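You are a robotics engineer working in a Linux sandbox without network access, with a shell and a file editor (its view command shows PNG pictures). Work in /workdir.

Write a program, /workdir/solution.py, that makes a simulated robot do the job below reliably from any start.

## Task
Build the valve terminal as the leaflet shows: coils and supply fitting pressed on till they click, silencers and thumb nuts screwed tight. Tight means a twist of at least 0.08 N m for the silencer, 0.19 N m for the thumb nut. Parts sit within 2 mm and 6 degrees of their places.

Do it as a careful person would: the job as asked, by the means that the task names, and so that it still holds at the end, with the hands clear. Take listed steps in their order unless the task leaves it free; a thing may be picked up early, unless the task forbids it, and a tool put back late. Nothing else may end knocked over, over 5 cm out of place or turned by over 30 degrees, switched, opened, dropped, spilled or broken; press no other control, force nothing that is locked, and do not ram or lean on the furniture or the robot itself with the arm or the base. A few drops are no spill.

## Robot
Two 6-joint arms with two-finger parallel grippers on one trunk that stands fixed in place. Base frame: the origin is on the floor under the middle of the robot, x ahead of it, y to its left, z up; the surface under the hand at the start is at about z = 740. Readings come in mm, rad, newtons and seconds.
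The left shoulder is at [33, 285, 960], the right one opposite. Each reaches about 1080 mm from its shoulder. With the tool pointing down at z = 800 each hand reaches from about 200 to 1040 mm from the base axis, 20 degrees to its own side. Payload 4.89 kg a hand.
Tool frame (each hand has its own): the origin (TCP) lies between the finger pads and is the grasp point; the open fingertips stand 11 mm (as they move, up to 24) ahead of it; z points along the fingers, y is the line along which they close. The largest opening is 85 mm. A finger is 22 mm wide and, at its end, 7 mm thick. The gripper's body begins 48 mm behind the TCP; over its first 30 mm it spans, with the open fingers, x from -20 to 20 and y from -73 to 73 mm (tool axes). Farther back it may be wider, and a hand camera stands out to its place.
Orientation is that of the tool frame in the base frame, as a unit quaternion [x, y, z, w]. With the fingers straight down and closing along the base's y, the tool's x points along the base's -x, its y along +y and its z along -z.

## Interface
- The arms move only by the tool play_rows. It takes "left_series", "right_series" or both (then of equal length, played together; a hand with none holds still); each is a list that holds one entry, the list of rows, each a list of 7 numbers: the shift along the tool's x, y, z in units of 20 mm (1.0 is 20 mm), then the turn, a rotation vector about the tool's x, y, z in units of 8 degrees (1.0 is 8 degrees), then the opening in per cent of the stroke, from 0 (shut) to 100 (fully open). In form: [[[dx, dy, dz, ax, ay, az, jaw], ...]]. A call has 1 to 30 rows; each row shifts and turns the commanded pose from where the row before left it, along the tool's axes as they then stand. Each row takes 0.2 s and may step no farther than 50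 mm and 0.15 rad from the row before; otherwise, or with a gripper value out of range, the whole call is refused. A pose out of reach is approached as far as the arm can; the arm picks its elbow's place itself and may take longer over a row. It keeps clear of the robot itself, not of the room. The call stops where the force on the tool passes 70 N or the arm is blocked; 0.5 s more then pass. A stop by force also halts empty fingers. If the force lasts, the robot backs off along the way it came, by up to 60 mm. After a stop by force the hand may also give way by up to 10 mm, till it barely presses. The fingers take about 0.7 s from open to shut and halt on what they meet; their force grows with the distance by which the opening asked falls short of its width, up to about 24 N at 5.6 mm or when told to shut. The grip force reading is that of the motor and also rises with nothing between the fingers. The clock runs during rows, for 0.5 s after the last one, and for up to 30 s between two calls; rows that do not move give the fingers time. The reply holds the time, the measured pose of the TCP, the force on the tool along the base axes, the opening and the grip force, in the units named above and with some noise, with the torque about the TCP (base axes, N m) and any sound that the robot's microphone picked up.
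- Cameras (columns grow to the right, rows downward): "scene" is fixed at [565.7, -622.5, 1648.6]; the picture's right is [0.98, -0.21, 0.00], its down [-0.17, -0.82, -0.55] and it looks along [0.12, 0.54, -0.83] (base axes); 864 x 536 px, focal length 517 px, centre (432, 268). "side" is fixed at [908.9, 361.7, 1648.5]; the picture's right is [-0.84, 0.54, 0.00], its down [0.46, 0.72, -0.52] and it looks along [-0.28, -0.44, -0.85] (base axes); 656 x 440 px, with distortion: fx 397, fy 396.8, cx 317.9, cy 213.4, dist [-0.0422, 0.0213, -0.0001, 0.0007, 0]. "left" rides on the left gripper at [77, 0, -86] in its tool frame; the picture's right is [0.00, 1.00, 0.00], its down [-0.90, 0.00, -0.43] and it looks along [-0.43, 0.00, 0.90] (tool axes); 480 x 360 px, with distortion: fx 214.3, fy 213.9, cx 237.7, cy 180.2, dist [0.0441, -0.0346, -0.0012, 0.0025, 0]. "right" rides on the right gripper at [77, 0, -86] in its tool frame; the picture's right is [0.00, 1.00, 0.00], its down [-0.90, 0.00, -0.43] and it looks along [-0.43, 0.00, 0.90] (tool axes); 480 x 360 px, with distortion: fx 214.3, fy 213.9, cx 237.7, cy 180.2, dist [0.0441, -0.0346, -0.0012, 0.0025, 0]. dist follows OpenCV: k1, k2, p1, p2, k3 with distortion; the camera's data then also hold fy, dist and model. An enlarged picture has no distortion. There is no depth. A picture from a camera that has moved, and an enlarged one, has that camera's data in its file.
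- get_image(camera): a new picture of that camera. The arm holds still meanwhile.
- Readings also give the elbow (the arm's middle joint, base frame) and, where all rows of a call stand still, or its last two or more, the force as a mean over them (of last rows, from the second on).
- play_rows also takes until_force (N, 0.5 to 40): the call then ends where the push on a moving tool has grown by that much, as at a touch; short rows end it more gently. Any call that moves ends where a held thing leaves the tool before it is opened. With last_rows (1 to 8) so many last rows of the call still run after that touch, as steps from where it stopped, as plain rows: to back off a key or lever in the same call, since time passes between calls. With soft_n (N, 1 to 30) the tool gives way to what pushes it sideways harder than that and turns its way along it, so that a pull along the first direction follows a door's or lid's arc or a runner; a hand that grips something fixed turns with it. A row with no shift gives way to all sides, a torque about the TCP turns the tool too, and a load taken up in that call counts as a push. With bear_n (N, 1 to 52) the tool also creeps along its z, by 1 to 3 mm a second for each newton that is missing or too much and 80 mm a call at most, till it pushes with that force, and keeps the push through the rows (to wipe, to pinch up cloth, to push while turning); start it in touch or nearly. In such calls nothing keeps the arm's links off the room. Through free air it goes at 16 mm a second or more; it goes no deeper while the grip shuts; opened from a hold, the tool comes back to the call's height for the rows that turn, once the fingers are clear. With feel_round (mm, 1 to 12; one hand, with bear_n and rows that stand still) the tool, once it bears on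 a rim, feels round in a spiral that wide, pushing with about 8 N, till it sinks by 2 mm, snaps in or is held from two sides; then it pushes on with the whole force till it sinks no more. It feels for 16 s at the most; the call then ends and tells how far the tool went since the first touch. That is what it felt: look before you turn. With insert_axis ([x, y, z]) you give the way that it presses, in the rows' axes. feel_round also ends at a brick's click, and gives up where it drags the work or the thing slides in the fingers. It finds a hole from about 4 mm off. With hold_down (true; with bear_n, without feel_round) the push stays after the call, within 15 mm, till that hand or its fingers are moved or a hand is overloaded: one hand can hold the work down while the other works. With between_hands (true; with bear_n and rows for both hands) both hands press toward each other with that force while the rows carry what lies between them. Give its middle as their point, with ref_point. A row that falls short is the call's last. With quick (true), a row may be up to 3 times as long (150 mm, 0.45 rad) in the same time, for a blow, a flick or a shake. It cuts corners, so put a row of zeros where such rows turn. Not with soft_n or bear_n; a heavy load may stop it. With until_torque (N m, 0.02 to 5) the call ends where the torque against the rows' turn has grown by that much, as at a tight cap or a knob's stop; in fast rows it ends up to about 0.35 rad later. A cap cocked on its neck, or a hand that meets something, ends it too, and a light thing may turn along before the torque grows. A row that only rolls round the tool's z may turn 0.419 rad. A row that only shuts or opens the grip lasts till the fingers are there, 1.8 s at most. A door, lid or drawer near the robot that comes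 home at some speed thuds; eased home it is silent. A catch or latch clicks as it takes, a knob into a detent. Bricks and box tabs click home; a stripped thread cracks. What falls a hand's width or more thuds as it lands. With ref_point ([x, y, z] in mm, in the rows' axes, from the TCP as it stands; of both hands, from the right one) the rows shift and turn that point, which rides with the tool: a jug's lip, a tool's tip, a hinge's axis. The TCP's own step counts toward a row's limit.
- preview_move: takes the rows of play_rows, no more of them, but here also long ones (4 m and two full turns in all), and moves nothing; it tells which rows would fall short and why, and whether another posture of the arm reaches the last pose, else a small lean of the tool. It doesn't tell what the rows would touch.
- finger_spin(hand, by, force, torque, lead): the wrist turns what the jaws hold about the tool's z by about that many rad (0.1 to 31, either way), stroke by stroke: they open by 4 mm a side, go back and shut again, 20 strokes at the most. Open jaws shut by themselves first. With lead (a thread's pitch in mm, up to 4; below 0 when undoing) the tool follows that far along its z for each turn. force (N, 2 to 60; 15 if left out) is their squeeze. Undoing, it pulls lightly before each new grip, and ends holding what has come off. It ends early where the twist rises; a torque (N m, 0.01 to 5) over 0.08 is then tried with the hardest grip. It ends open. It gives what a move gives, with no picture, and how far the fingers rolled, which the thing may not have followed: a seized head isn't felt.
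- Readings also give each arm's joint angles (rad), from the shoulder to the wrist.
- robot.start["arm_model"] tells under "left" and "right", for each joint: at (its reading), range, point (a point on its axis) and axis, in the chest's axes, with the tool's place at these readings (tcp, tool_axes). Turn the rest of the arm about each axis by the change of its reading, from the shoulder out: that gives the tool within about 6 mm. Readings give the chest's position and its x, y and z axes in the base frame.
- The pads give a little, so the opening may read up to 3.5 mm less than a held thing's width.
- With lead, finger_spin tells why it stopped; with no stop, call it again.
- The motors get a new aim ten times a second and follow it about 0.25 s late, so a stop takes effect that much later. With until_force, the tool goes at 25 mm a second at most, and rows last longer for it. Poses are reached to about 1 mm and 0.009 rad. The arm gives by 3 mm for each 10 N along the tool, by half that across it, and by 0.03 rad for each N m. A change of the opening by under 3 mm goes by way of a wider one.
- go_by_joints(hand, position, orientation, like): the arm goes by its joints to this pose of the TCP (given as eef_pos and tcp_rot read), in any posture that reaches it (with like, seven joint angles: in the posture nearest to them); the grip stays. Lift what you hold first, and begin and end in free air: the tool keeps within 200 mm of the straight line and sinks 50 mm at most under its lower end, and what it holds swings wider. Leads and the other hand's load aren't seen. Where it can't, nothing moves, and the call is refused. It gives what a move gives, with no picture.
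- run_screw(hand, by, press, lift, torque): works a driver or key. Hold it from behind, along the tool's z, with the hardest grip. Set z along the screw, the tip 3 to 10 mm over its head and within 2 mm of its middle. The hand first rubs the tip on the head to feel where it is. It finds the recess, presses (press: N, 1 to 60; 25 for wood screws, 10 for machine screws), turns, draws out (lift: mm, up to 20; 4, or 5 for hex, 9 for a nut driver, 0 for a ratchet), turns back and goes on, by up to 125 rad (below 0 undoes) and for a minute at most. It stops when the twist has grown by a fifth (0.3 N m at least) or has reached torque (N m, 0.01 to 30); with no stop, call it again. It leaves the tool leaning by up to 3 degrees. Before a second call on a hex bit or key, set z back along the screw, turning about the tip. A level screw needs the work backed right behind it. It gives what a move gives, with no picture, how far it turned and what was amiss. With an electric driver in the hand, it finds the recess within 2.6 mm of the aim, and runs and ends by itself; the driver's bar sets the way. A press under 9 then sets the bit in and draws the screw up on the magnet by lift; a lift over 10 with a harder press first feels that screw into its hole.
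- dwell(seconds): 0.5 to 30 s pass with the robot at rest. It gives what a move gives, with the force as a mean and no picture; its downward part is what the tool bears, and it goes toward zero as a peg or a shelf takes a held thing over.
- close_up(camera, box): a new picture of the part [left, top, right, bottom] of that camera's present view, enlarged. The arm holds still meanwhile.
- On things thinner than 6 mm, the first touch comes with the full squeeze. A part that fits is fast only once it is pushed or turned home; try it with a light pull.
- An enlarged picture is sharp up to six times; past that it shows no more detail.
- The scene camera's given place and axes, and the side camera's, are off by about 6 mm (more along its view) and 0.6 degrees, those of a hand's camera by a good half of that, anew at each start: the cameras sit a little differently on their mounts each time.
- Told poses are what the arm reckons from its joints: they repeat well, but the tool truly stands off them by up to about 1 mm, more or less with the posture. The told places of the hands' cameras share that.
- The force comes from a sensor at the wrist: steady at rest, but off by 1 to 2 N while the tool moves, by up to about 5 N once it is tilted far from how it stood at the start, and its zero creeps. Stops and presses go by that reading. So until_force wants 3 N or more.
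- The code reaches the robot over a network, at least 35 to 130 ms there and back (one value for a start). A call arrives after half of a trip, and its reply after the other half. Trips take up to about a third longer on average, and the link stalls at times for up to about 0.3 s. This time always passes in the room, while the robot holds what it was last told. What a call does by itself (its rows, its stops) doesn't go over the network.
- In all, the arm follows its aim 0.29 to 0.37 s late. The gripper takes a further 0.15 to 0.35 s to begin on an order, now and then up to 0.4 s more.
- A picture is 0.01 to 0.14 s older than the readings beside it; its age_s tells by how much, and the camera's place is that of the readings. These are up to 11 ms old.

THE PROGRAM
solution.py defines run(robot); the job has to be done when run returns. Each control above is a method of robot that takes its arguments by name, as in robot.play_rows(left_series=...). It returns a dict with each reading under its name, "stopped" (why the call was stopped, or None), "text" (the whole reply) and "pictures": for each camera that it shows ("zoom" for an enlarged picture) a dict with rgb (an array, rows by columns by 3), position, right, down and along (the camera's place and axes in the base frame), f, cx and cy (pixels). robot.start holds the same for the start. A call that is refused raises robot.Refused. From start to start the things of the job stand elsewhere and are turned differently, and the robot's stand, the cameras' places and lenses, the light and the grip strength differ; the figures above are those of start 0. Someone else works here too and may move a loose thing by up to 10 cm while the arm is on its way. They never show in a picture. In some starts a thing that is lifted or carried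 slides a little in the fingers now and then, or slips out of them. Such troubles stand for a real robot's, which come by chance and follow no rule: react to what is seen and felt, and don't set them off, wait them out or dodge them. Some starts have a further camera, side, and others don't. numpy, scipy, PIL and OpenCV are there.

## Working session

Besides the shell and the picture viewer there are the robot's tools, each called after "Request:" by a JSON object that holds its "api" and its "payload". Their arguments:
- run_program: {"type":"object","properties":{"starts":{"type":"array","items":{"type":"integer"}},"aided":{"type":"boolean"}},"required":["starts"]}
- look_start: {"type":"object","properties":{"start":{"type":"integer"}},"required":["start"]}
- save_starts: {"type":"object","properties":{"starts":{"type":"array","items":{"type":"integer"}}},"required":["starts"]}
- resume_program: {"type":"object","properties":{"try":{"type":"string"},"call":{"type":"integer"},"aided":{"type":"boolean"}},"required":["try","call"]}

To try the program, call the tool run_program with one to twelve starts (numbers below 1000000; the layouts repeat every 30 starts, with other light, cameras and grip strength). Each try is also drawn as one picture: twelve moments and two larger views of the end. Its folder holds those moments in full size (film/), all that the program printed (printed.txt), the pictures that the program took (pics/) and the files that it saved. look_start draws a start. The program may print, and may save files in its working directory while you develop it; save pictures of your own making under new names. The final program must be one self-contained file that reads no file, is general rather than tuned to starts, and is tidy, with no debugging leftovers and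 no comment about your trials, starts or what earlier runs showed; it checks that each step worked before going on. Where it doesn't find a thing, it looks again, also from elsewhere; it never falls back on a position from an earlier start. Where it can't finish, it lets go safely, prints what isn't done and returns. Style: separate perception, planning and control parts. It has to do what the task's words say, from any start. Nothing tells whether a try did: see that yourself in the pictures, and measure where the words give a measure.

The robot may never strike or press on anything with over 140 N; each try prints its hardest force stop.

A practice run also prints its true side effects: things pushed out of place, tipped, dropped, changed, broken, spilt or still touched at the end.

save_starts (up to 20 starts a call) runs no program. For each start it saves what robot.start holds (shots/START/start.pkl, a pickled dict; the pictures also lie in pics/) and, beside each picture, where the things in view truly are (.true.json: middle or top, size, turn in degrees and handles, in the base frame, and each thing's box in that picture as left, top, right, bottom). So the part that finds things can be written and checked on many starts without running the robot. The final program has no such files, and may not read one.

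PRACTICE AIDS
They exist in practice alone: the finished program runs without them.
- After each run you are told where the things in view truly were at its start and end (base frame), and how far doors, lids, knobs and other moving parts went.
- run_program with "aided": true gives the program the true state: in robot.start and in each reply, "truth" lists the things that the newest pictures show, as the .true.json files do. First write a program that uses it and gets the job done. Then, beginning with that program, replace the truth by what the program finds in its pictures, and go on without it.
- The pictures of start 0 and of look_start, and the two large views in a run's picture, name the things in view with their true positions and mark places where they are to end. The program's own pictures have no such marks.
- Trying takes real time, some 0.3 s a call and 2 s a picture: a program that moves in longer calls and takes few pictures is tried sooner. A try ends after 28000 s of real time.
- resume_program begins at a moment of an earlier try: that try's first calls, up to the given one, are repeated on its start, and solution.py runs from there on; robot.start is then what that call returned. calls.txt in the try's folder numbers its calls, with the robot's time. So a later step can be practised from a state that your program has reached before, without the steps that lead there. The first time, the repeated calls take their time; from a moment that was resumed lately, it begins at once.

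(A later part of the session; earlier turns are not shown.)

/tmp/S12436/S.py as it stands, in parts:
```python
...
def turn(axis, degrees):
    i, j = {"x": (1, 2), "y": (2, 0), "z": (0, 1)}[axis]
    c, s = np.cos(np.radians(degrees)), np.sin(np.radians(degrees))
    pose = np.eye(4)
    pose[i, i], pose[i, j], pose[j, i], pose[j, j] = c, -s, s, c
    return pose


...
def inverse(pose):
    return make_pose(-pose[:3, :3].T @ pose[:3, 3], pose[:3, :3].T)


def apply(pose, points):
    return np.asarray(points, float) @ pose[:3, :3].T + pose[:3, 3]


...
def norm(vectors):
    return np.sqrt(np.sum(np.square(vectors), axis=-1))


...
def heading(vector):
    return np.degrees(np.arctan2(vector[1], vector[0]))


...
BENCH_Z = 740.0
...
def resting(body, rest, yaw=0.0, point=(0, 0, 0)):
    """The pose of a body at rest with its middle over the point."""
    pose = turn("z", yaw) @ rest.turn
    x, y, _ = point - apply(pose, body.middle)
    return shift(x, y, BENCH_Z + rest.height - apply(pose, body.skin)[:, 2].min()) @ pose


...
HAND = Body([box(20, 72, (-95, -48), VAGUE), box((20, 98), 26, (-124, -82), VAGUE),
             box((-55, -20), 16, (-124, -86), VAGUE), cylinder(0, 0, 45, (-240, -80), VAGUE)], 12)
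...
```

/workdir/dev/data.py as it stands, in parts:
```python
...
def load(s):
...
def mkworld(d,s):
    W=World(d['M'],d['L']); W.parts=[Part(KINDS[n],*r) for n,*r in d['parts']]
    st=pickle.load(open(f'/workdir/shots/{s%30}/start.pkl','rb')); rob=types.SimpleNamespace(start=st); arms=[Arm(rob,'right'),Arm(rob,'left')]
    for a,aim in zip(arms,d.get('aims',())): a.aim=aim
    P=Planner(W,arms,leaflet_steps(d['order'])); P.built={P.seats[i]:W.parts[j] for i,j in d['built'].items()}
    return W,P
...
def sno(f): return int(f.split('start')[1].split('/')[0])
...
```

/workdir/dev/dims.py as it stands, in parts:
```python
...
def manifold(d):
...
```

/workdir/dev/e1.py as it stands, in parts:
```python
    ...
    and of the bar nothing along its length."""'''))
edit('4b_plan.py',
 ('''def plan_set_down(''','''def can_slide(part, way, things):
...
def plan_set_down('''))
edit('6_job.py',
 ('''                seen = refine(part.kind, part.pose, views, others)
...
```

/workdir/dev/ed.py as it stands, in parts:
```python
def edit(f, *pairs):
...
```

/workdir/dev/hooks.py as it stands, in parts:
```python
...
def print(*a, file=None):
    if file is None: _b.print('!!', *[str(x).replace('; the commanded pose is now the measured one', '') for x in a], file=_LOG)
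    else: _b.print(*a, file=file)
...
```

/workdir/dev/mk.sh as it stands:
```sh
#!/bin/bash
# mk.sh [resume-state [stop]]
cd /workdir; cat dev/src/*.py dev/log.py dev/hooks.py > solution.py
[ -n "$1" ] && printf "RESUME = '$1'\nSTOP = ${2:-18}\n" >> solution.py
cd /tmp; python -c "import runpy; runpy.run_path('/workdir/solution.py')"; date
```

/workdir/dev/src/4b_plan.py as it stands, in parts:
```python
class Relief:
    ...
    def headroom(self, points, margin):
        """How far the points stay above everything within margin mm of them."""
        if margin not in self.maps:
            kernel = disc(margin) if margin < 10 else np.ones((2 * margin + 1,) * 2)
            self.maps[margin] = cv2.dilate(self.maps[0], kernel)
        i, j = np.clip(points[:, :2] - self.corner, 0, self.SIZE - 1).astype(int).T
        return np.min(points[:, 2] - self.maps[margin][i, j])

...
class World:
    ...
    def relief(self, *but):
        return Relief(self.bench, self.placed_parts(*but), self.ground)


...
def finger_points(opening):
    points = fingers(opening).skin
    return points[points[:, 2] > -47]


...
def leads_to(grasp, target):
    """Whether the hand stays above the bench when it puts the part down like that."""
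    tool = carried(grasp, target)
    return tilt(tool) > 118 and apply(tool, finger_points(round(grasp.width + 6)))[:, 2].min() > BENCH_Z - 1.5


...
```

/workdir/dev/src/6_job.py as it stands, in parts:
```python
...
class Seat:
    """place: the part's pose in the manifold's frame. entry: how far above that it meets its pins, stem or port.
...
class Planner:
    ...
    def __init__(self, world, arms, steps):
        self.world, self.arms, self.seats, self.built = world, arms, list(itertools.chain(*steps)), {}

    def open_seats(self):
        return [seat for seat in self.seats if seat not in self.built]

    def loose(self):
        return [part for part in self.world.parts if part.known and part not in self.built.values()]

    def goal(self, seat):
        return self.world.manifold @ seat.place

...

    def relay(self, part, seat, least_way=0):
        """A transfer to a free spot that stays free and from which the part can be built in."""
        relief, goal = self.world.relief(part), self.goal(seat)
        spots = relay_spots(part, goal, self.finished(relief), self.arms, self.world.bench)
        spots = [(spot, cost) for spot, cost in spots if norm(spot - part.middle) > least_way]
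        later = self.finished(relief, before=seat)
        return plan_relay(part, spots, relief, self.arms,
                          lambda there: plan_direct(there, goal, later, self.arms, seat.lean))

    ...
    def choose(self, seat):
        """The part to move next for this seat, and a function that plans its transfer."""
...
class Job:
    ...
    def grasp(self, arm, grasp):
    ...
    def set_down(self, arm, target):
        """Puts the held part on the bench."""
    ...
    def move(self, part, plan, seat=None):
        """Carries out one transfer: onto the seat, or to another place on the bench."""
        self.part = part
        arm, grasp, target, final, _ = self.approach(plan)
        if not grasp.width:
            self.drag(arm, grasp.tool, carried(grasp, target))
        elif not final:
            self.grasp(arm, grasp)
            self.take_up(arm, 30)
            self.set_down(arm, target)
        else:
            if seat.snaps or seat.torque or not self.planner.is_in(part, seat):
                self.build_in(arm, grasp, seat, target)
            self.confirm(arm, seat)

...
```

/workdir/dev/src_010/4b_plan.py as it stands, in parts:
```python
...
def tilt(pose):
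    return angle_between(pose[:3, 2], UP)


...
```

```bash
cd /workdir/dev; cat tplan.py; sed -n '53,62p' data.py
```

```text
from data import *
import time
def simulate(P,seat,maxn=6):
    txt=seat.kind.name.split()[-1][:3]+':'
    for k in range(maxn):
        try: p,plan=P.choose(seat)
        except (Trouble,Lost) as e:
            p=[q for q in P.world.parts if not q.known][0]; p.known=True; txt+=f'NONE{apply(inverse(P.world.bench),p.middle).round()}t{tilt(p.pose):.0f}'; break
        T=plan(); txt+=('' if p.kind is seat.kind else f'({p.kind.name})')+f"{T.arm.hand[0]}{T.cost:.0f}"+(f"/{180-tilt(T.grasp.tool):.0f}°" if tilt(T.grasp.tool)<175 else '')+('' if T.final else f'>t{tilt(T.target):.0f} ')
        p.pose=T.target
        if 1<tilt(p.pose)<80: p.pose=resting(p.kind.body,p.kind.rests[0],heading(p.pose[:3,0]),p.middle)
        if T.final: break
    else: txt+='LOOP'
    return p,txt
def old(s):
    V,M=load(s); L,F=pickle.load(open(runs()[s]+'/found.pkl','rb'))
    return mkworld(dict(M=M['right'],L=L,order=(5,6,7,5),parts=F,built={}),s)
if __name__=='__main__':
  for s in ([int(a) for a in sys.argv[1:]] or runs()):
    if not os.path.exists(runs()[s]+'/found.pkl'): continue
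    W,P=old(s); t=time.time(); out=[]
    for seat in P.seats:
        if seat is P.seats[7]:
            for p in P.loose():
                if P.gets_hemmed_in(p): p.pose=P.aside(p).target; out.append('room:'+p.kind.name)
        p,txt=simulate(P,seat); p.pose=P.goal(seat); P.built[seat]=p
        if len(txt)>7: out.append(txt)
    print(s,f'{time.time()-t:.0f}s',*out,flush=True)
def mkworld(d,s):
    W=World(d['M'],d['L']); W.parts=[Part(KINDS[n],*r) for n,*r in d['parts']]
    st=pickle.load(open(f'/workdir/shots/{s%30}/start.pkl','rb')); rob=types.SimpleNamespace(start=st); arms=[Arm(rob,'right'),Arm(rob,'left')]
    for a,aim in zip(arms,d.get('aims',())): a.aim=aim
    P=Planner(W,arms,leaflet_steps(d['order'])); P.built={P.seats[i]:W.parts[j] for i,j in d['built'].items()}
    return W,P
def mkviews(raw):
    cams={}
    return [mkview(d,cams.setdefault(c[2],Camera(*c))) for d,c in raw]
def ps(p): return f'{p.kind.name}{p.middle.round()}t{tilt(p.pose):.0f}s{p.score:.2f}' if p else None
```

```bash
cd /workdir/dev; export OMP_NUM_THREADS=1 OPENBLAS_NUM_THREADS=1; cat > e.py <<'EOF'
from ed import edit
edit('4b_plan.py',
('''    return tilt(tool) > 118 and apply(tool, finger_points(round(grasp.width + 6)))[:, 2].min() > BENCH_Z - 1.5
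''','''    return (tilt(tool) > 118 and apply(tool, finger_points(round(grasp.width + 6)))[:, 2].min() > BENCH_Z - 1.5 and
            apply(tool, HAND.skin)[:, 2].min() > BENCH_Z + 4)
'''))
edit('6_job.py',
('''list(itertools.chain(*steps)), {}
''','''list(itertools.chain(*steps)), {}
        self.stops = []     # (part, point) for each time that a part was put down on the bench
'''),
('''    def relay(self, part, seat, least_way=0):
        """A transfer to a free spot that stays free and from which the part can be built in."""
''','''    def is_dead_end(self, part, spot):
        return sum(other is part and norm(point - spot) < 50 for other, point in self.stops) > 2

    def relay(self, part, seat, least_way=0):
        """A transfer to a free spot that stays free and from which the part can be built in."""
'''),
('''        spots = [(spot, cost) for spot, cost in spots if norm(spot - part.middle) > least_way]
''','''        spots = [(spot, cost) for spot, cost in spots
                 if norm(spot - part.middle) > least_way and not self.is_dead_end(part, spot)]
'''),
('''            self.set_down(arm, target)
        else:
            if seat.snaps''','''            self.set_down(arm, target)
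            self.planner.stops.append((part, part.middle))
        else:
            if seat.snaps'''))
EOF
python e.py; cat > tmc.py <<'EOF'
from data import *
import time
# tmc.py seed0 seed1 : a part of the next seat lands at random; plans on till it is built in
FS=[f for f in sorted(glob.glob('/workdir/runs/02[346]_*/state*.pkl')) if 'start168' not in f]
def case(seed):
    g=np.random.default_rng(seed)
    while 1:
        f=g.choice(FS); st=pickle.load(open(f,'rb'))
        if len(st['built'])<18 and all(p[3] for p in st['parts']): break
    W,P=mkworld(st,sno(f)); seat=P.open_seats()[0]; L=[p for p in P.loose() if p.kind is seat.kind]; part=L[g.integers(len(L))]
    for p in L:
        if p is not part: p.kind=p.kind._replace(sure=p.kind.sure+1e-9); P.seats.append(Seat(p.kind,seat.place,0,0,seat.lean))
    k=part.kind; rests=[r for r in k.rests if not r.height and round(tilt(r.turn))%90==0]; R=W.relief(part); a=part.middle; b=P.goal(seat)[:3,3]
    while 1:
        pt=a+(b-a)*g.random()+g.normal(0,25,3) if g.random()<.6 else a+100*g.random()**.5*turn('z',g.random()*360)[:3,0]
        pose=resting(k.body,rests[g.integers(len(rests))],g.random()*360,pt)
        if R.headroom(apply(pose,k.body.skin),1)>-.5 and apply(inverse(W.bench),pt)[0]>-215: break
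    part.pose=pose
    return W,P,seat,part
def play(W,P,seat,part):
    txt=''
    for n in range(12):
        try: p,plan=P.choose(seat)
        except (Trouble,Lost): return txt+'NONE'
        T=plan()
        if T.final: return txt
        txt+=('' if p is part else f'({p.kind.name})')+T.arm.hand[0]+('d' if not T.grasp.width else '')+f't{tilt(T.target):.0f} '
        p.pose=T.target
        if 1<tilt(p.pose)<80: p.pose=resting(p.kind.body,p.kind.rests[0],heading(p.pose[:3,0]),p.middle)
        if T.grasp.width: P.stops.append((p,p.middle))
    return txt+'LOOP'
if __name__=='__main__':
    C=Counter()
    for seed in range(int(sys.argv[1]),int(sys.argv[2])):
        W,P,seat,part=case(seed); t=time.time(); d=f'{seed} {part.kind.name} M{W.manifold[:2,3].round()} at{apply(inverse(W.bench),part.middle)[:2].round()} t{tilt(part.pose):.0f} b{len(P.built)}'
        r=play(W,P,seat,part); C[r[-4:] if r[-4:].isupper() else len(r.split())]+=1
        if len(r.split())>3 or r[-4:].isupper(): print(d,r,f'{time.time()-t:.0f}s',flush=True)
    print(dict(C))
EOF
(timeout 570 python -u tmc.py 0 150 > a.txt 2>&1 & timeout 570 python -u tmc.py 150 300 > b.txt 2>&1; wait); cat a.txt b.txt | sed 's/ \+/ /g'
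```

```text
(no output)
```

```bash
cd /workdir/dev; export OMP_NUM_THREADS=1 OPENBLAS_NUM_THREADS=1; cat > t.py <<'EOF'
from tmc import *
for seed in range(0,12):
    t=time.time(); c=case(seed); t1=time.time(); print(seed,ps(c[3]),round(t1-t,1),end=' ',flush=True); print(play(*c),round(time.time()-t1,1))
EOF
timeout 100 python -u t.py
```

```text
0 coil[ 840. -305.  756.]t90s0.71 0.3 rt0  1.3
1 clamp bar[637. 162. 748.]t90s0.87 0.2 lt54  2.7
2 seal plate[737. 115. 750.]t90s0.90 0.2 lt42  1.8
3 seal plate[505. 519. 743.]t0s0.88 0.2  0.5
4 silencer[762. -83. 761.]t180s0.87 0.2 rt90 rt0  14.9
5 seal plate[503. 253. 750.]t90s0.80 0.2 lt42  1.8
6 coil[836. -18. 756.]t90s0.88 0.2 rt90 rt0  5.5
7 silencer[ 707. -289.  761.]t0s0.61 0.3  2.2
8 thumb nut[ 840. -263.  752.]t90s0.92 0.2 rt90 lt0  7.7
9 thumb nut[ 673. -276.  747.]t180s0.88 0.2 rt90 rt0  8.5
10 silencer[791.  67. 748.]t90s0.57 0.2 rt0  4.6
11 seal plate[694. 237. 750.]t90s0.95 0.3 lt42  1.9
```

```bash
cd /workdir/dev; export OMP_NUM_THREADS=1 OPENBLAS_NUM_THREADS=1; (setsid nice python -u tmc.py 300 900 > mc1.txt 2>&1 &) ; (setsid nice python -u tmc.py 900 1500 > mc2.txt 2>&1 &) ; ./mk.sh 026_start168/state65.pkl 3
```

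```text
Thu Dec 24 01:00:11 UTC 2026
```

Request:
{"api": "resume_program", "payload": {"try": "026_start168", "call": 65}}

```text
start 168: the program ran to its end; ended at 616 s after 145 calls; force stops 0; side effects: none; picture: runs/027_start168/film.png
truly, at the start (base frame, mm): seal plate middle [535.0, 378.0, 742.0], turned -86.0 degrees; blue valve middle [478.0, 83.0, 760.0], turned -156.0 degrees; seal plate middle [554.0, 310.0, 753.0], turned -85.0 degrees; red valve middle [654.0, 207.0, 760.0], turned 116.0 degrees; seal plate middle [526.0, 261.0, 752.0], turned -85.0 degrees; gold valve middle [817.0, 323.0, 760.0], turned 95.0 degrees; seal plate middle [570.0, 113.0, 742.0], turned -114.0 degrees; blue valve middle [656.0, 324.0, 760.0], turned -91.0 degrees; clamp bar middle [572.0, -81.0, 748.0], turned -73.0 degrees; solenoid coil middle [611.0, -258.0, 754.0], turned 158.0 degrees; solenoid coil middle [796.0, -309.0, 754.0], turned -84.0 degrees; solenoid coil middle [493.0, -99.0, 754.0], turned 175.0 degrees; solenoid coil middle [680.0, -270.0, 754.0], turned 31.0 degrees; silencer middle [646.0, -175.0, 748.0], turned -91.0 degrees; thumb nut middle [677.0, -328.0, 747.0], turned 35.0 degrees; silencer middle [746.0, -115.0, 761.0], turned -76.0 degrees
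truly, at the end (base frame, mm): seal plate middle [535.0, 378.0, 742.0], turned -86.0 degrees; blue valve middle [478.0, 83.0, 760.0], turned -156.0 degrees; seal plate middle [554.0, 310.0, 753.0], turned -85.0 degrees; red valve middle [654.0, 207.0, 760.0], turned 116.0 degrees; seal plate middle [526.0, 261.0, 752.0], turned -85.0 degrees; gold valve middle [817.0, 323.0, 760.0], turned 95.0 degrees; seal plate middle [570.0, 113.0, 742.0], turned -114.0 degrees; blue valve middle [656.0, 324.0, 760.0], turned -91.0 degrees; clamp bar middle [572.0, -81.0, 748.0], turned -73.0 degrees; solenoid coil middle [611.0, -258.0, 754.0], turned 158.0 degrees; solenoid coil middle [796.0, -309.0, 754.0], turned -84.0 degrees; solenoid coil middle [493.0, -99.0, 754.0], turned 175.0 degrees; solenoid coil middle [680.0, -270.0, 754.0], turned 31.0 degrees; silencer middle [700.0, -142.0, 785.0], turned 99.0 degrees; thumb nut middle [677.0, -328.0, 747.0], turned 35.0 degrees; silencer middle [700.0, 132.0, 785.0], turned -63.0 degrees
```

```bash
cd /workdir/dev; grep -E -v '^   #|^==|^base|^hold' ../runs/027_start168/log.txt | sed 's/moved \[.*//; s/supply //g; s/ \+/ /g' | cut -c1-120 | head -50; cat mc1.txt mc2.txt
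```

```text
look d1 fitting[ 703. -189. 747.]t90s0.82 
pick fitting right relay to [775. 108. 740.] tilt 0 w 14 19.0 lean 40 cost 62 
look d3 fitting[775. 109. 753.]t0s0.86 
pick fitting left final w 14 28.0 lean 0 cost 1 
in fitting True [ 0.1 -0.2 -0.2] calls 3
confirm d7 fitting [-0.3 0.1 0. 0. 0. 11.4] 0.86
look d8 silencer[ 745. -116. 761.]t0s0.72 
pick silencer left final w 16 30.0 lean 0 cost 0 
in silencer True [-0.5 -0. 3.6] calls 5
confirm d12 silencer [ 0. 0. -0. 0. -0. -8.5] 0.64
look d13 silencer[ 646. -176. 748.]t90s0.54 
look d14 silencer[ 646. -175. 748.]t90s0.60 
pick silencer right relay to [ 667. -205. 748.] tilt 90 w 0 0 lean 0 cost 0 rough
review d15 [ 646. -205.] 2 1s GONE silencer
review d16 [ 646. -205.] 2 1s silencer[ 646. -182. 748.]t90s0.58
look d17 silencer[ 646. -183. 748.]t90s0.55 
pick silencer right relay to [ 739. -237. 748.] tilt 90 w 43 57.0 lean 20 cost 50 
look d19 silencer[ 742. -215. 748.]t90s0.71 
pick silencer right relay to [ 739. -216. 740.] tilt 0 w 16 30.0 lean 30 cost 14 
look d21 silencer[ 738. -216. 761.]t0s0.64 
pick silencer right final w 16 30.0 lean 0 cost 0 
in silencer True [-0.3 -0.2 3.3] calls 2
confirm d25 silencer [ -0.2 -0.2 -0. 0. -0. -24. ] 0.59
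!! Giving up dev stop
!! Not done: seal plate, seal plate, seal plate, seal plate, blue valve, red valve, gold valve, blue valve, coil, coil, 
bash: line 223: setsid: command not found
bash: line 223: setsid: command not found
```

```bash
cd /workdir; ls dev dev/src; awk 'length>120' dev/src/*.py | head; cat dev/mk.sh; wc -l dev/src/*.py; ps aux | grep tmc | head
```

```text
dev:
a.txt
all.py
b.txt
base0.py
collect.py
data.py
dims.py
dims2.py
e.py
e1.py
ed.py
exp1.py
g1.py
g10.py
g11.py
g12.py
g13.py
g2.py
g3.py
g4.py
g5.py
g6.py
g7.py
g8.py
g9.py
geo.py
hooks.py
lg.sh
log.py
m1.py
mc1.txt
mc2.txt
mk.sh
mont.py
showviews.py
src
src_010
src_014
src_022
sum.sh
sv.py
t.py
t1.py
t2.py
tcal.py
tfind.py
thold.py
thold2.py
tleaf.py
tmc.py
tplan.py
tq.py
truth.py
tstray.py
tsurv.py

dev/src:
1_geometry.py
2a_body.py
2b_models.py
3a_fit.py
3b_calib.py
3c_find.py
4a_reach.py
4b_plan.py
5_control.py
6_job.py
#!/bin/bash
# mk.sh [resume-state [stop]]
cd /workdir; cat dev/src/*.py dev/log.py dev/hooks.py > solution.py
[ -n "$1" ] && printf "RESUME = '$1'\nSTOP = ${2:-18}\n" >> solution.py
cd /tmp; python -c "import runpy; runpy.run_path('/workdir/solution.py')"; date
   112 dev/src/1_geometry.py
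   154 dev/src/2a_body.py
   169 dev/src/2b_models.py
   192 dev/src/3a_fit.py
    82 dev/src/3b_calib.py
   440 dev/src/3c_find.py
    62 dev/src/4a_reach.py
   302 dev/src/4b_plan.py
   134 dev/src/5_control.py
   654 dev/src/6_job.py
  2301 total
agent    12580  0.0  0.0   4320  2688 ?        S    01:07   0:00 grep tmc
```

```bash
cd /workdir/dev; export OMP_NUM_THREADS=1 OPENBLAS_NUM_THREADS=1; nohup nice python -u tmc.py 300 900 > mc1.txt 2>&1 &
cd /workdir; cat dev/src/*.py > solution.py; cat dev/src/1_geometry.py dev/src/2a_body.py dev/src/2b_models.py
```

```text
"""Builds the valve terminal with two arms and their hand cameras.

The file has six parts:
  GEOMETRY    poses as 4 x 4 matrices, in mm
  SHAPES      the parts, the bench and the gripper as boxes and cylinders
  PERCEPTION  finds those shapes in pictures by their edges and colours
  PLANNING    reach, clearance, grasps, regrasps and viewpoints
  CONTROL     moves of one arm, guarded by force
  JOB         the steps of the leaflet, each with its check
"""
import copy
import itertools
import re
from collections import Counter, namedtuple
from dataclasses import dataclass, field
from functools import cached_property, lru_cache, partial

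import cv2
import numpy as np
from scipy.optimize import least_squares
from scipy.spatial.transform import Rotation

# ======================================================================
# GEOMETRY
# ======================================================================

UP = np.array([0.0, 0.0, 1.0])


def shift(x=0.0, y=0.0, z=0.0):
    pose = np.eye(4)
    pose[:3, 3] = x, y, z
    return pose


def turn(axis, degrees):
    i, j = {"x": (1, 2), "y": (2, 0), "z": (0, 1)}[axis]
    c, s = np.cos(np.radians(degrees)), np.sin(np.radians(degrees))
    pose = np.eye(4)
    pose[i, i], pose[i, j], pose[j, i], pose[j, j] = c, -s, s, c
    return pose


def make_pose(position, axes):
    pose = np.eye(4)
    pose[:3, :3], pose[:3, 3] = axes, position
    return pose


def inverse(pose):
    return make_pose(-pose[:3, :3].T @ pose[:3, 3], pose[:3, :3].T)


def apply(pose, points):
    return np.asarray(points, float) @ pose[:3, :3].T + pose[:3, 3]


def moved(pose, step):
    """The pose shifted by step[:3] and turned about its own origin by the rotation vector step[3:]."""
    step = np.asarray(step, float)
    return make_pose(pose[:3, 3] + step[:3], cv2.Rodrigues(step[3:].copy())[0] @ pose[:3, :3])


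def step_between(start, end):
    """The step for which moved(start, step) is end."""
    rotation = Rotation.from_matrix(end[:3, :3] @ start[:3, :3].T)
    return np.concatenate([end[:3, 3] - start[:3, 3], rotation.as_rotvec()])


def norm(vectors):
    return np.sqrt(np.sum(np.square(vectors), axis=-1))


def unit(vectors):
    return vectors / np.maximum(norm(vectors), 1e-12)[..., None]


def angle_between(a, b):
    return np.degrees(np.arccos(np.clip(unit(a) @ unit(b), -1, 1)))


def heading(vector):
    return np.degrees(np.arctan2(vector[1], vector[0]))


def tilt(pose):
    return angle_between(pose[:3, 2], UP)


def raised(pose, height):
    return shift(0, 0, height) @ pose


def swing(a, b, pivot=(0, 0, 0)):
    """The shortest turn about the pivot that takes direction a to direction b."""
    rotation = np.radians(angle_between(a, b)) * unit(np.cross(a, b))
    return moved(shift(*pivot), [0, 0, 0, *rotation]) @ inverse(shift(*pivot))


def wrapped(degrees):
    return (degrees + 180) % 360 - 180


def grid(*ranges):
    return np.stack(np.meshgrid(*ranges, indexing="ij"), -1).reshape(-1, len(ranges)).astype(float)


def pointing_down(yaw=0.0, pitch=0.0):
    """A tool that points down, with its camera facing along yaw, and is tipped that way by pitch."""
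    return turn("z", yaw) @ turn("y", 180 - pitch)


# ======================================================================
# SHAPES
# ======================================================================

# A SHADED solid may look just like the bench. A VAGUE one hides things and takes up room,
# but its edges aren't looked for.
METAL, WHITE, BLACK, DIM, GREEN, BLUE, RED, GOLD, CREAM, SHADED, BACKGROUND, VAGUE = range(12)

Solid = namedtuple("Solid", "low high round paint")
Outline = namedtuple("Outline", "points sideways behind ahead")
Placed = namedtuple("Placed", "body pose")


def box(x, y, z, paint):
    """A box from a range along each axis; a single number r stands for (-r, r)."""
    low, high = zip(*[r if isinstance(r, tuple) else (-r, r) for r in (x, y, z)])
    return Solid(low, high, False, paint)


def cylinder(x, y, radius, z, paint):
    return Solid((x - radius, y - radius, z[0]), (x + radius, y + radius, z[1]), True, paint)


def on_top(z, layer=1):
    """The z range of a flat mark on a face at that height."""
    return z - 0.2, z + 0.01 * layer


def bevelled(solid, bevel):
    """Three boxes whose joint outline is that of the box with bevelled edges."""
    insets = bevel * (1 - np.eye(3))
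    return [Solid(solid.low + inset, solid.high - inset, False, solid.paint) for inset in insets]


def spaced(start, end, spacing):
    count = max(1, round(abs(end - start) / spacing))
    return start + (end - start) * (np.arange(count) + 0.5) / count


class Body:
    """A rigid thing made of boxes and of cylinders along its z. Its edges are looked for at points spacing mm
    apart, but at no more than per_edge points each."""

    def __init__(self, solids, spacing=2.0, per_edge=60):
        self.solids, self.spacing, self.per_edge = solids, spacing, per_edge
        self.low = np.array([s.low for s in solids], float)
        self.high = np.array([s.high for s in solids], float)
        self.round = np.array([s.round for s in solids])
        self.paint = np.array([s.paint for s in solids])
        self.middles, self.halves = (self.low + self.high) / 2, (self.high - self.low) / 2
        self.corners = grid(*zip(self.low.min(0), self.high.max(0)))
        self.middle = self.corners.mean(0)
        self.radius = norm(self.corners[0] - self.middle)

    @cached_property
    def edges(self):
        """Points on all edges and rims, with the direction of the edge at each."""
        points, directions = [], []
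        for low, high, middle, half, is_round in zip(self.low, self.high, self.middles, self.halves, self.round):
            levels = [high[2]] if half[2] < 0.15 else [low[2], high[2]]
            if is_round:
                angles = spaced(0, 2 * np.pi, min(self.spacing / half[0], 0.4))
                for z in levels:
                    points.append(np.c_[middle[:2] + half[0] * np.c_[np.cos(angles), np.sin(angles)], z + 0 * angles])
                    directions.append(np.c_[-np.sin(angles), np.cos(angles), 0 * angles])
                continue
            for axis in np.flatnonzero(half > 0.6):
                ranges = [(low[0], high[0]), (low[1], high[1]), levels]
                ranges[axis] = spaced(low[axis], high[axis], max(self.spacing, 2 * half[axis] / self.per_edge))
                points.append(grid(*ranges))
                directions.append(np.tile(np.eye(3)[axis], (len(points[-1]), 1)))
        return np.concatenate(points), np.concatenate(directions)

    @cached_property
    def skin(self):
        """Points all over the surface, for clearance checks."""
        points = []
        for low, high, middle, half, is_round in zip(self.low, self.high, self.middles, self.halves, self.round):
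            if half[2] < 0.15:
                continue
            ranges = [np.linspace(a, b, 2 + int((b - a) / max(4, self.spacing))) for a, b in zip(low, high)]
            if is_round:
                angle, z = grid(spaced(0, 2 * np.pi, min(max(3, self.spacing) / half[0], 0.8)), ranges[2]).T
                points.append(np.c_[middle[:2] + half[0] * np.c_[np.cos(angle), np.sin(angle)], z])
            else:
                block = grid(*ranges)
                points.append(block[(np.abs(block - middle) > half - 1e-6).any(1)])
        points = np.concatenate(points)
        return points[np.unique(np.round(points / 0.7), axis=0, return_index=True)[1]]

    def distance(self, points):
        """How far each point lies outside the body; below zero inside."""
        offset = np.abs(points[:, None] - self.middles)
        beyond = offset - self.halves
        beyond[:, self.round, 0] = norm(offset[:, self.round, :2]) - self.halves[self.round, 0]
        beyond[:, self.round, 1] = -np.inf
        return (norm(np.maximum(beyond, 0)) + np.minimum(beyond.max(2), 0)).min(1)

    def cast(self, eye, rays, shrink=0.0):
        """For each ray from the eye: the distance to the first solid, its paint and the face that is hit."""
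        slopes = 1 / np.where(np.abs(rays) < 1e-9, 1e-9, rays)
        centre = (self.middles - eye).T[:, None] * slopes.T[:, :, None]
        span = (self.halves - shrink).T[:, None] * np.abs(slopes).T[:, :, None]
        if self.round.any():
            axes, flat = self.middles[self.round, :2] - eye[:2], rays[:, :2]
            length = np.maximum(np.sum(flat ** 2, 1), 1e-12)[:, None]
            nearest = flat @ axes.T / length
            square = nearest ** 2 - (np.sum(axes ** 2, 1) - (self.halves[self.round, 0] - shrink) ** 2) / length
            centre[0][:, self.round], span[0][:, self.round] = nearest, np.sign(square) * np.sqrt(np.abs(square))
        entries = centre - span
        depth = entries.max(0)
        depth[(depth > (centre + span).min(0)) | (depth < 0)] = np.inf
        rows, first = np.arange(len(rays)), depth.argmin(1)
        depth = depth[rows, first]
        return depth, np.where(np.isfinite(depth), self.paint[first], BACKGROUND), entries[:, rows, first].argmax(0)

    def flanks(self, eye):
        """Points on the lines along which the cylinders turn away from the eye."""
        points = [np.empty((0, 3))]
        for middle, half in zip(self.middles[self.round], self.halves[self.round]):
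            toward = eye[:2] - middle[:2]
            if half[2] > 0.6 and norm(toward) > 1.5 * half[0]:
                angles = np.arctan2(toward[1], toward[0]) + np.arccos(half[0] / norm(toward)) * np.array([-1, 1])
                steep = max(0.2, norm(toward) / norm(eye - middle))
                heights = middle[2] + spaced(-half[2], half[2], min(self.spacing, 2) / steep)
                angle, z = grid(angles, heights).T
                points.append(np.c_[middle[:2] + half[0] * np.c_[np.cos(angle), np.sin(angle)], z])
        return np.concatenate(points)

    def outline(self, eye):
        """The edge points that show from the eye, with the paint on either side of them."""
        flanks = self.flanks(eye)
        points = np.concatenate([self.edges[0], flanks])
        directions = np.concatenate([self.edges[1], np.tile(UP, (len(flanks), 1))])
        seen = self.cast(eye, unit(points - eye), 0.04)[0] > norm(points - eye) - 0.3
        points = points[seen]
        sideways = unit(np.cross(points - eye, directions[seen]))
        beside = np.concatenate([points - 0.12 * sideways, points + 0.12 * sideways])
        depth, paint, face = (a.reshape(2, -1) for a in self.cast(eye, unit(beside - eye)))
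        stepped = (face[0] != face[1]) | (np.abs(np.diff(np.minimum(depth, 1e6), axis=0)[0]) > 4)
        shows = (paint[0] != paint[1]) | (stepped & ~np.isin(paint[0], (BLACK, DIM, CREAM, SHADED, BACKGROUND)))
        shows &= (paint != VAGUE).all(0)
        return Outline(points[shows], sideways[shows], paint[0, shows], paint[1, shows])


def joined(things):
    """Things that stand square to the first of them, as one body."""
    first, solids = things[0], []
    for body, pose in things:
        offset = apply(inverse(first.pose), pose[:3, 3])
        solids += [solid._replace(low=solid.low + offset, high=solid.high + offset) for solid in body.solids]
    return Placed(Body(solids, first.body.spacing), first.pose)


# The manifold's frame: the origin lies on its bright face, amid the four stations; x points to the rear,
# y toward station 1. Each part's frame: the origin lies in its underside, on its bore or between its holes.

BENCH_Z = 740.0
MANIFOLD_HEIGHT = 24.0
STATIONS = (57, 19, -19, -57)
SUPPLY_PORT = (-16, 137)
EXHAUST_PORTS = ((28, 137), (28, -137))
STUDS = ((-2, 100), (-2, -100))
POST_TOP, STUD_TOP, PIN_TOP = 34.8, 53.2, 10.0
VALVE_X, STEM_X, STEM_FOOT, STEM_TOP = -0.7, 41.5, 14.0, 41.0


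def ring(x, y, outer, inner, z):
    return [cylinder(x, y, outer, on_top(z), METAL), cylinder(x, y, inner, on_top(z, 2), BLACK)]


def pin(x, y, radius, z, paint):
    shoulder = z[1] - 0.45 * radius
    return [cylinder(x, y, radius, (z[0], shoulder), paint), cylinder(x, y, 0.67 * radius, (shoulder, z[1]), paint)]


def manifold_body():
    solids = [box((-33.9, 45.6), 82, (-24, 0), METAL), *ring(*SUPPLY_PORT, 7.55, 5, 6.2)]
    for ends, port, stud in zip(((82, 157), (-157, -82)), EXHAUST_PORTS, STUDS):
        solids += [*bevelled(box((-34, 45.8), ends, (-24, 5.8), BLACK), 1), *ring(*port, 7.55, 5, 6.2),
                   cylinder(*stud, 7, (5.8, POST_TOP), VAGUE), *pin(*stud, 2.95, (POST_TOP, STUD_TOP), METAL)]
    for y in STATIONS:
        solids += [cylinder(x, y, 2.6, on_top(0), BLACK) for x in (-10, 0, 10)]
        solids += [cylinder(x, y, 1.9, (0, 9.5), DIM) for x in (-21, 21)]
        solids.append(box((-44, -33.9), (y - 13, y + 13), (-19, -6), VAGUE))
    return Body(solids, 3)


def valve_body(paint):
    return Body([box(29, 9.85, (0, 30), paint), box((29, 64.9), 9.85, (0, 13.85), paint),
                 *bevelled(box((-34, -28), 9.4, (0, 28.5), BLACK), 0.7),
                 *pin(STEM_X, 0, 3.92, (13.85, STEM_TOP), METAL),
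                 cylinder(19, 0, 3, on_top(30.35), WHITE), box((-25.5, -14.5), 8, on_top(30.3), WHITE)])


MANIFOLD = manifold_body()
PLATE = Body([box(29, 10, (0, 4.95), GREEN), *(cylinder(x, 0, 4.55, on_top(5), DIM) for x in (-10, 0, 10)),
              *(cylinder(x, 0, 2.28, on_top(4.95), DIM) for x in (-21, 21))], 1.5)
COIL = Body([*bevelled(box((-10, 13.8), 9.9, (0, 28), BLACK), 1), *bevelled(box((13, 21.8), 7, (7, 22.8), METAL), 0.4),
             *ring(0, 0, 7.04, 4.2, 28.5)], 1.5)
BAR = Body([box(7.9, 111.9, (0, 5.95), METAL), *(cylinder(0, y, 3.8, on_top(5.95), DIM) for y in (-100, 100))],
           1.5, per_edge=18)
NUT = Body([cylinder(0, 0, 6.5, (0, 4), METAL), cylinder(0, 0, 12.1, (4, 14), METAL),
            cylinder(0, 0, 3.3, on_top(14.1), DIM), cylinder(0, 0, 3.3, (-0.02, 0.1), DIM)], 1.5)
SILENCER = Body([cylinder(0, 0, 4.6, (0, 7.8), BLACK), cylinder(0, 0, 8.2, (7.8, 13), BLACK),
                 cylinder(0, 0, 8, (13, 41), SHADED), cylinder(0, 0, 7.6, (41, 42.1), CREAM),
                 cylinder(0, 0, 6, (42.1, 42.9), CREAM)], 1.5)
FITTING = Body([cylinder(0, 0, 4.4, (0, 7), METAL), cylinder(0, 0, 6.95, (7, 21.1), METAL),
                cylinder(0, 0, 7.1, (21.1, 26), BLUE), cylinder(0, 0, 2.9, on_top(26), DIM)], 1.5)

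# A rest is a way of lying on the bench: a turn, a height above the bench, and after how many degrees about
# the vertical it looks the same (0 for a round thing). A kind's first rest is the way up that it is built in.
# In a slanted rest the part is propped up; without the prop it falls into its first rest.
# A grip closes along an axis in the part's frame; the fingertips reach bite mm below its middle.
# A part counts as found where the share "sure" of its outline shows.
Rest = namedtuple("Rest", "turn height period", defaults=(0.0, 360))
Grip = namedtuple("Grip", "middle axis width bite")
Kind = namedtuple("Kind", "name body paint sure rests grips")

X, Y, Z = np.eye(3)
RACK_HEIGHT = 11.0
UPRIGHT = np.eye(4)
ROUND_RESTS = (Rest(UPRIGHT, 0, 0), Rest(turn("y", 90)), Rest(turn("y", 180), 0, 0))
BOX_RESTS = tuple(Rest(turn("x", roll)) for roll in (0, 90, -90))
FLAT_RESTS = (Rest(UPRIGHT, 0, 180), Rest(UPRIGHT, RACK_HEIGHT, 180))

SUPPLY_FITTING = Kind("supply fitting", FITTING, BLUE, 0.58, ROUND_RESTS,
                      (Grip((0, 0, 18), Y, 14, 6), Grip((0, 0, 13), Z, 26, 5)))
SILENCERS = Kind("silencer", SILENCER, CREAM, 0.52, ROUND_RESTS,
                 (Grip((0, 0, 30), Y, 16, 7), Grip((0, 0, 17), Y, 16, 6), Grip((0, 0, 21.5), Z, 43, 5)))
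SEAL_PLATES = Kind("seal plate", PLATE, GREEN, 0.65,
                   (*FLAT_RESTS, Rest(turn("y", 19)), Rest(turn("x", 42)), Rest(turn("x", 90))),
                   (Grip((0, 0, 2.5), X, 58, 1.7), *(Grip((x, 0, 2.5), Y, 20, 1.7) for x in (0, -12, 12)),
                    Grip((0, 5, 2.5), Z, 5, 3)))
VALVES = {paint: Kind(f"{name} valve", valve_body(paint), paint, sure, BOX_RESTS,
                      (*(Grip((x, 0, 24), Y, 20, 6) for x in (4, -10, 16)), Grip((5.7, 0, 27), X, 79, 5),
                       *(Grip((x, 0, 15), Z, 30, 5) for x in (4, -12))))
          for name, paint, sure in (("blue", BLUE, 0.6), ("red", RED, 0.6), ("gold", GOLD, 0.53))}
COILS = Kind("coil", COIL, BLACK, 0.62, (*BOX_RESTS, *(Rest(turn("y", pitch)) for pitch in (-90, 90, 180))),
             (Grip((1, 0, 21), Y, 20, 6), Grip((6, 0, 18), X, 32, 5), Grip((2, 0, 14), Z, 28, 5),
              *(Grip((6, -1.5 * side, 16), unit(X + 0.6 * side * Y), 35, 6) for side in (-1, 1))))
CLAMP_BAR = Kind("clamp bar", BAR, METAL, 0.65,
                 (*FLAT_RESTS, Rest(turn("x", 3.7)), Rest(turn("y", 54)), Rest(turn("y", 90), 0, 180)),
                 (*(Grip((0, y, 3), X, 16, 2.2) for y in (0, -20, 20, -40, 40)),
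                  *(Grip((-4, y, 3), Z, 6, 3) for y in (0, -30, 30))))
THUMB_NUTS = Kind("thumb nut", NUT, METAL, 0.58, ROUND_RESTS, (Grip((0, 0, 9), Y, 24.5, 4), Grip((0, 0, 7), Z, 14, 2)))


def resting(body, rest, yaw=0.0, point=(0, 0, 0)):
    """The pose of a body at rest with its middle over the point."""
    pose = turn("z", yaw) @ rest.turn
    x, y, _ = point - apply(pose, body.middle)
    return shift(x, y, BENCH_Z + rest.height - apply(pose, body.skin)[:, 2].min()) @ pose


def variants(kind, pose):
    """The poses in which the part looks just the same."""
    period = kind.rests[0].period
    if period == 0 and 20 < tilt(pose) < 160:
        return [pose @ turn("z", heading(-pose[2, :3]))]
    return [pose @ turn("z", spin) for spin in range(0, 360, period or 15)]


# What else belongs to the workbench, in the manifold's frame but with z = 0 on the bench.
WORK_AREA = Body([box((-225, 330), 470, (-10, 110), VAGUE)])
RACKS = Body([box((-143, -108), (180, 370), (0, RACK_HEIGHT), METAL),
              box((-154, -124), (-346, -190), (0, RACK_HEIGHT), METAL),
              *(box((-153, -113), (y - 12, y + 12), (0, RACK_HEIGHT), METAL) for y in (-70, 70)),
              box((-3, 15), 174, (0, 10), METAL)])
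MARKINGS = Body([box((-235, 500), y, (-1, 0), VAGUE) for y in ((-369, -358), (-382, -379), (423, 437))] +
                [box((x - 1, x + 1), (-552, -380), (-1, 0), VAGUE) for x in (-184, 146)] +
                [box((-260, -228), 600, (-1, 0), VAGUE)])
NEXT_STATION = Body([*(cylinder(x, y, 22, (0, 28), VAGUE) for x in (21, 101) for y in (-426, -506)),
                     *(cylinder(x, y, 11, (0, 25), VAGUE) for x in (-139, -59) for y in (-426, -506)),
                     box((-200, 120), (-900, -580), (0, 110), VAGUE)])

# The leaflet's frame: the origin lies amid its lower edge, x runs up the sheet. Two of its panels show
# the valves of stations 1 to 4 in full colour.
LEAFLET_LEAN = turn("y", -60)
LEAFLET = Body([box((0, 305), 213.5, (-2, 0), WHITE),
                *(box((30, 58), y, on_top(0), BLACK) for y in ((-191, -165), (-106.5, -80)))], 8)
LEAFLET_FOOT = Body([box((x, 195), 213.5, (-1, 1.5 * x), VAGUE) for x in range(0, 31, 6)], 8)
LEAFLET_VALVES = (((138, 149), (135, 140), (132, 131), (129, 122)),
                  ((47.5, -115.3), (47.5, -128.7), (47.5, -142), (47.5, -155.5)))
NEXT_LEAFLET = shift(200, -675) @ LEAFLET_LEAN


def tip_reach(opening):
    """How far the fingertips stand ahead of the TCP; they swing on links 57.5 mm long."""
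    return np.sqrt(57.5 ** 2 - (opening / 2 - 5.7) ** 2) - 32.8


def both_sides(x, y, z):
    return [box(x, y, z, BLACK), box(x, (-y[1], -y[0]), z, BLACK)]


@lru_cache(maxsize=64)
def pads(opening):
    """The two pads with their rounded corners."""
    half, tip = opening / 2, tip_reach(opening)
    return Body([solid for a in np.radians([0, 22, 45, 68, 90]) for solid in
                 both_sides(6 + 5 * np.cos(a), (half, half + 6.6), (tip - 37.5, tip - 5 + 5 * np.sin(a)))], 1)


@lru_cache(maxsize=256)
def fingers(opening):
    """Pads, fingers, links and palm in the tool's frame."""
    half, tip = opening / 2, tip_reach(opening)
    return Body([*both_sides(11, (half, half + 7.5), (tip - 37.5, tip)),
                 *both_sides(8, (half + 7, half + 15), (tip - 42, tip - 6)),
                 *both_sides(18, (half, half + 23), (tip - 58, tip - 38)),
                 *both_sides(15, (half + 22, half + 35), (tip - 58, tip - 43)),
                 *both_sides(20, (half * 0.6, half * 0.7 + 44), (tip - 75, tip - 58)),
                 box(20, 72, (-95, -48), BLACK)])


FULL_OPENING = 85.0

# The rest of the hand: the palm, the camera on its bracket, the socket opposite and the wrist.
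HAND = Body([box(20, 72, (-95, -48), VAGUE), box((20, 98), 26, (-124, -82), VAGUE),
             box((-55, -20), 16, (-124, -86), VAGUE), cylinder(0, 0, 45, (-240, -80), VAGUE)], 12)
```

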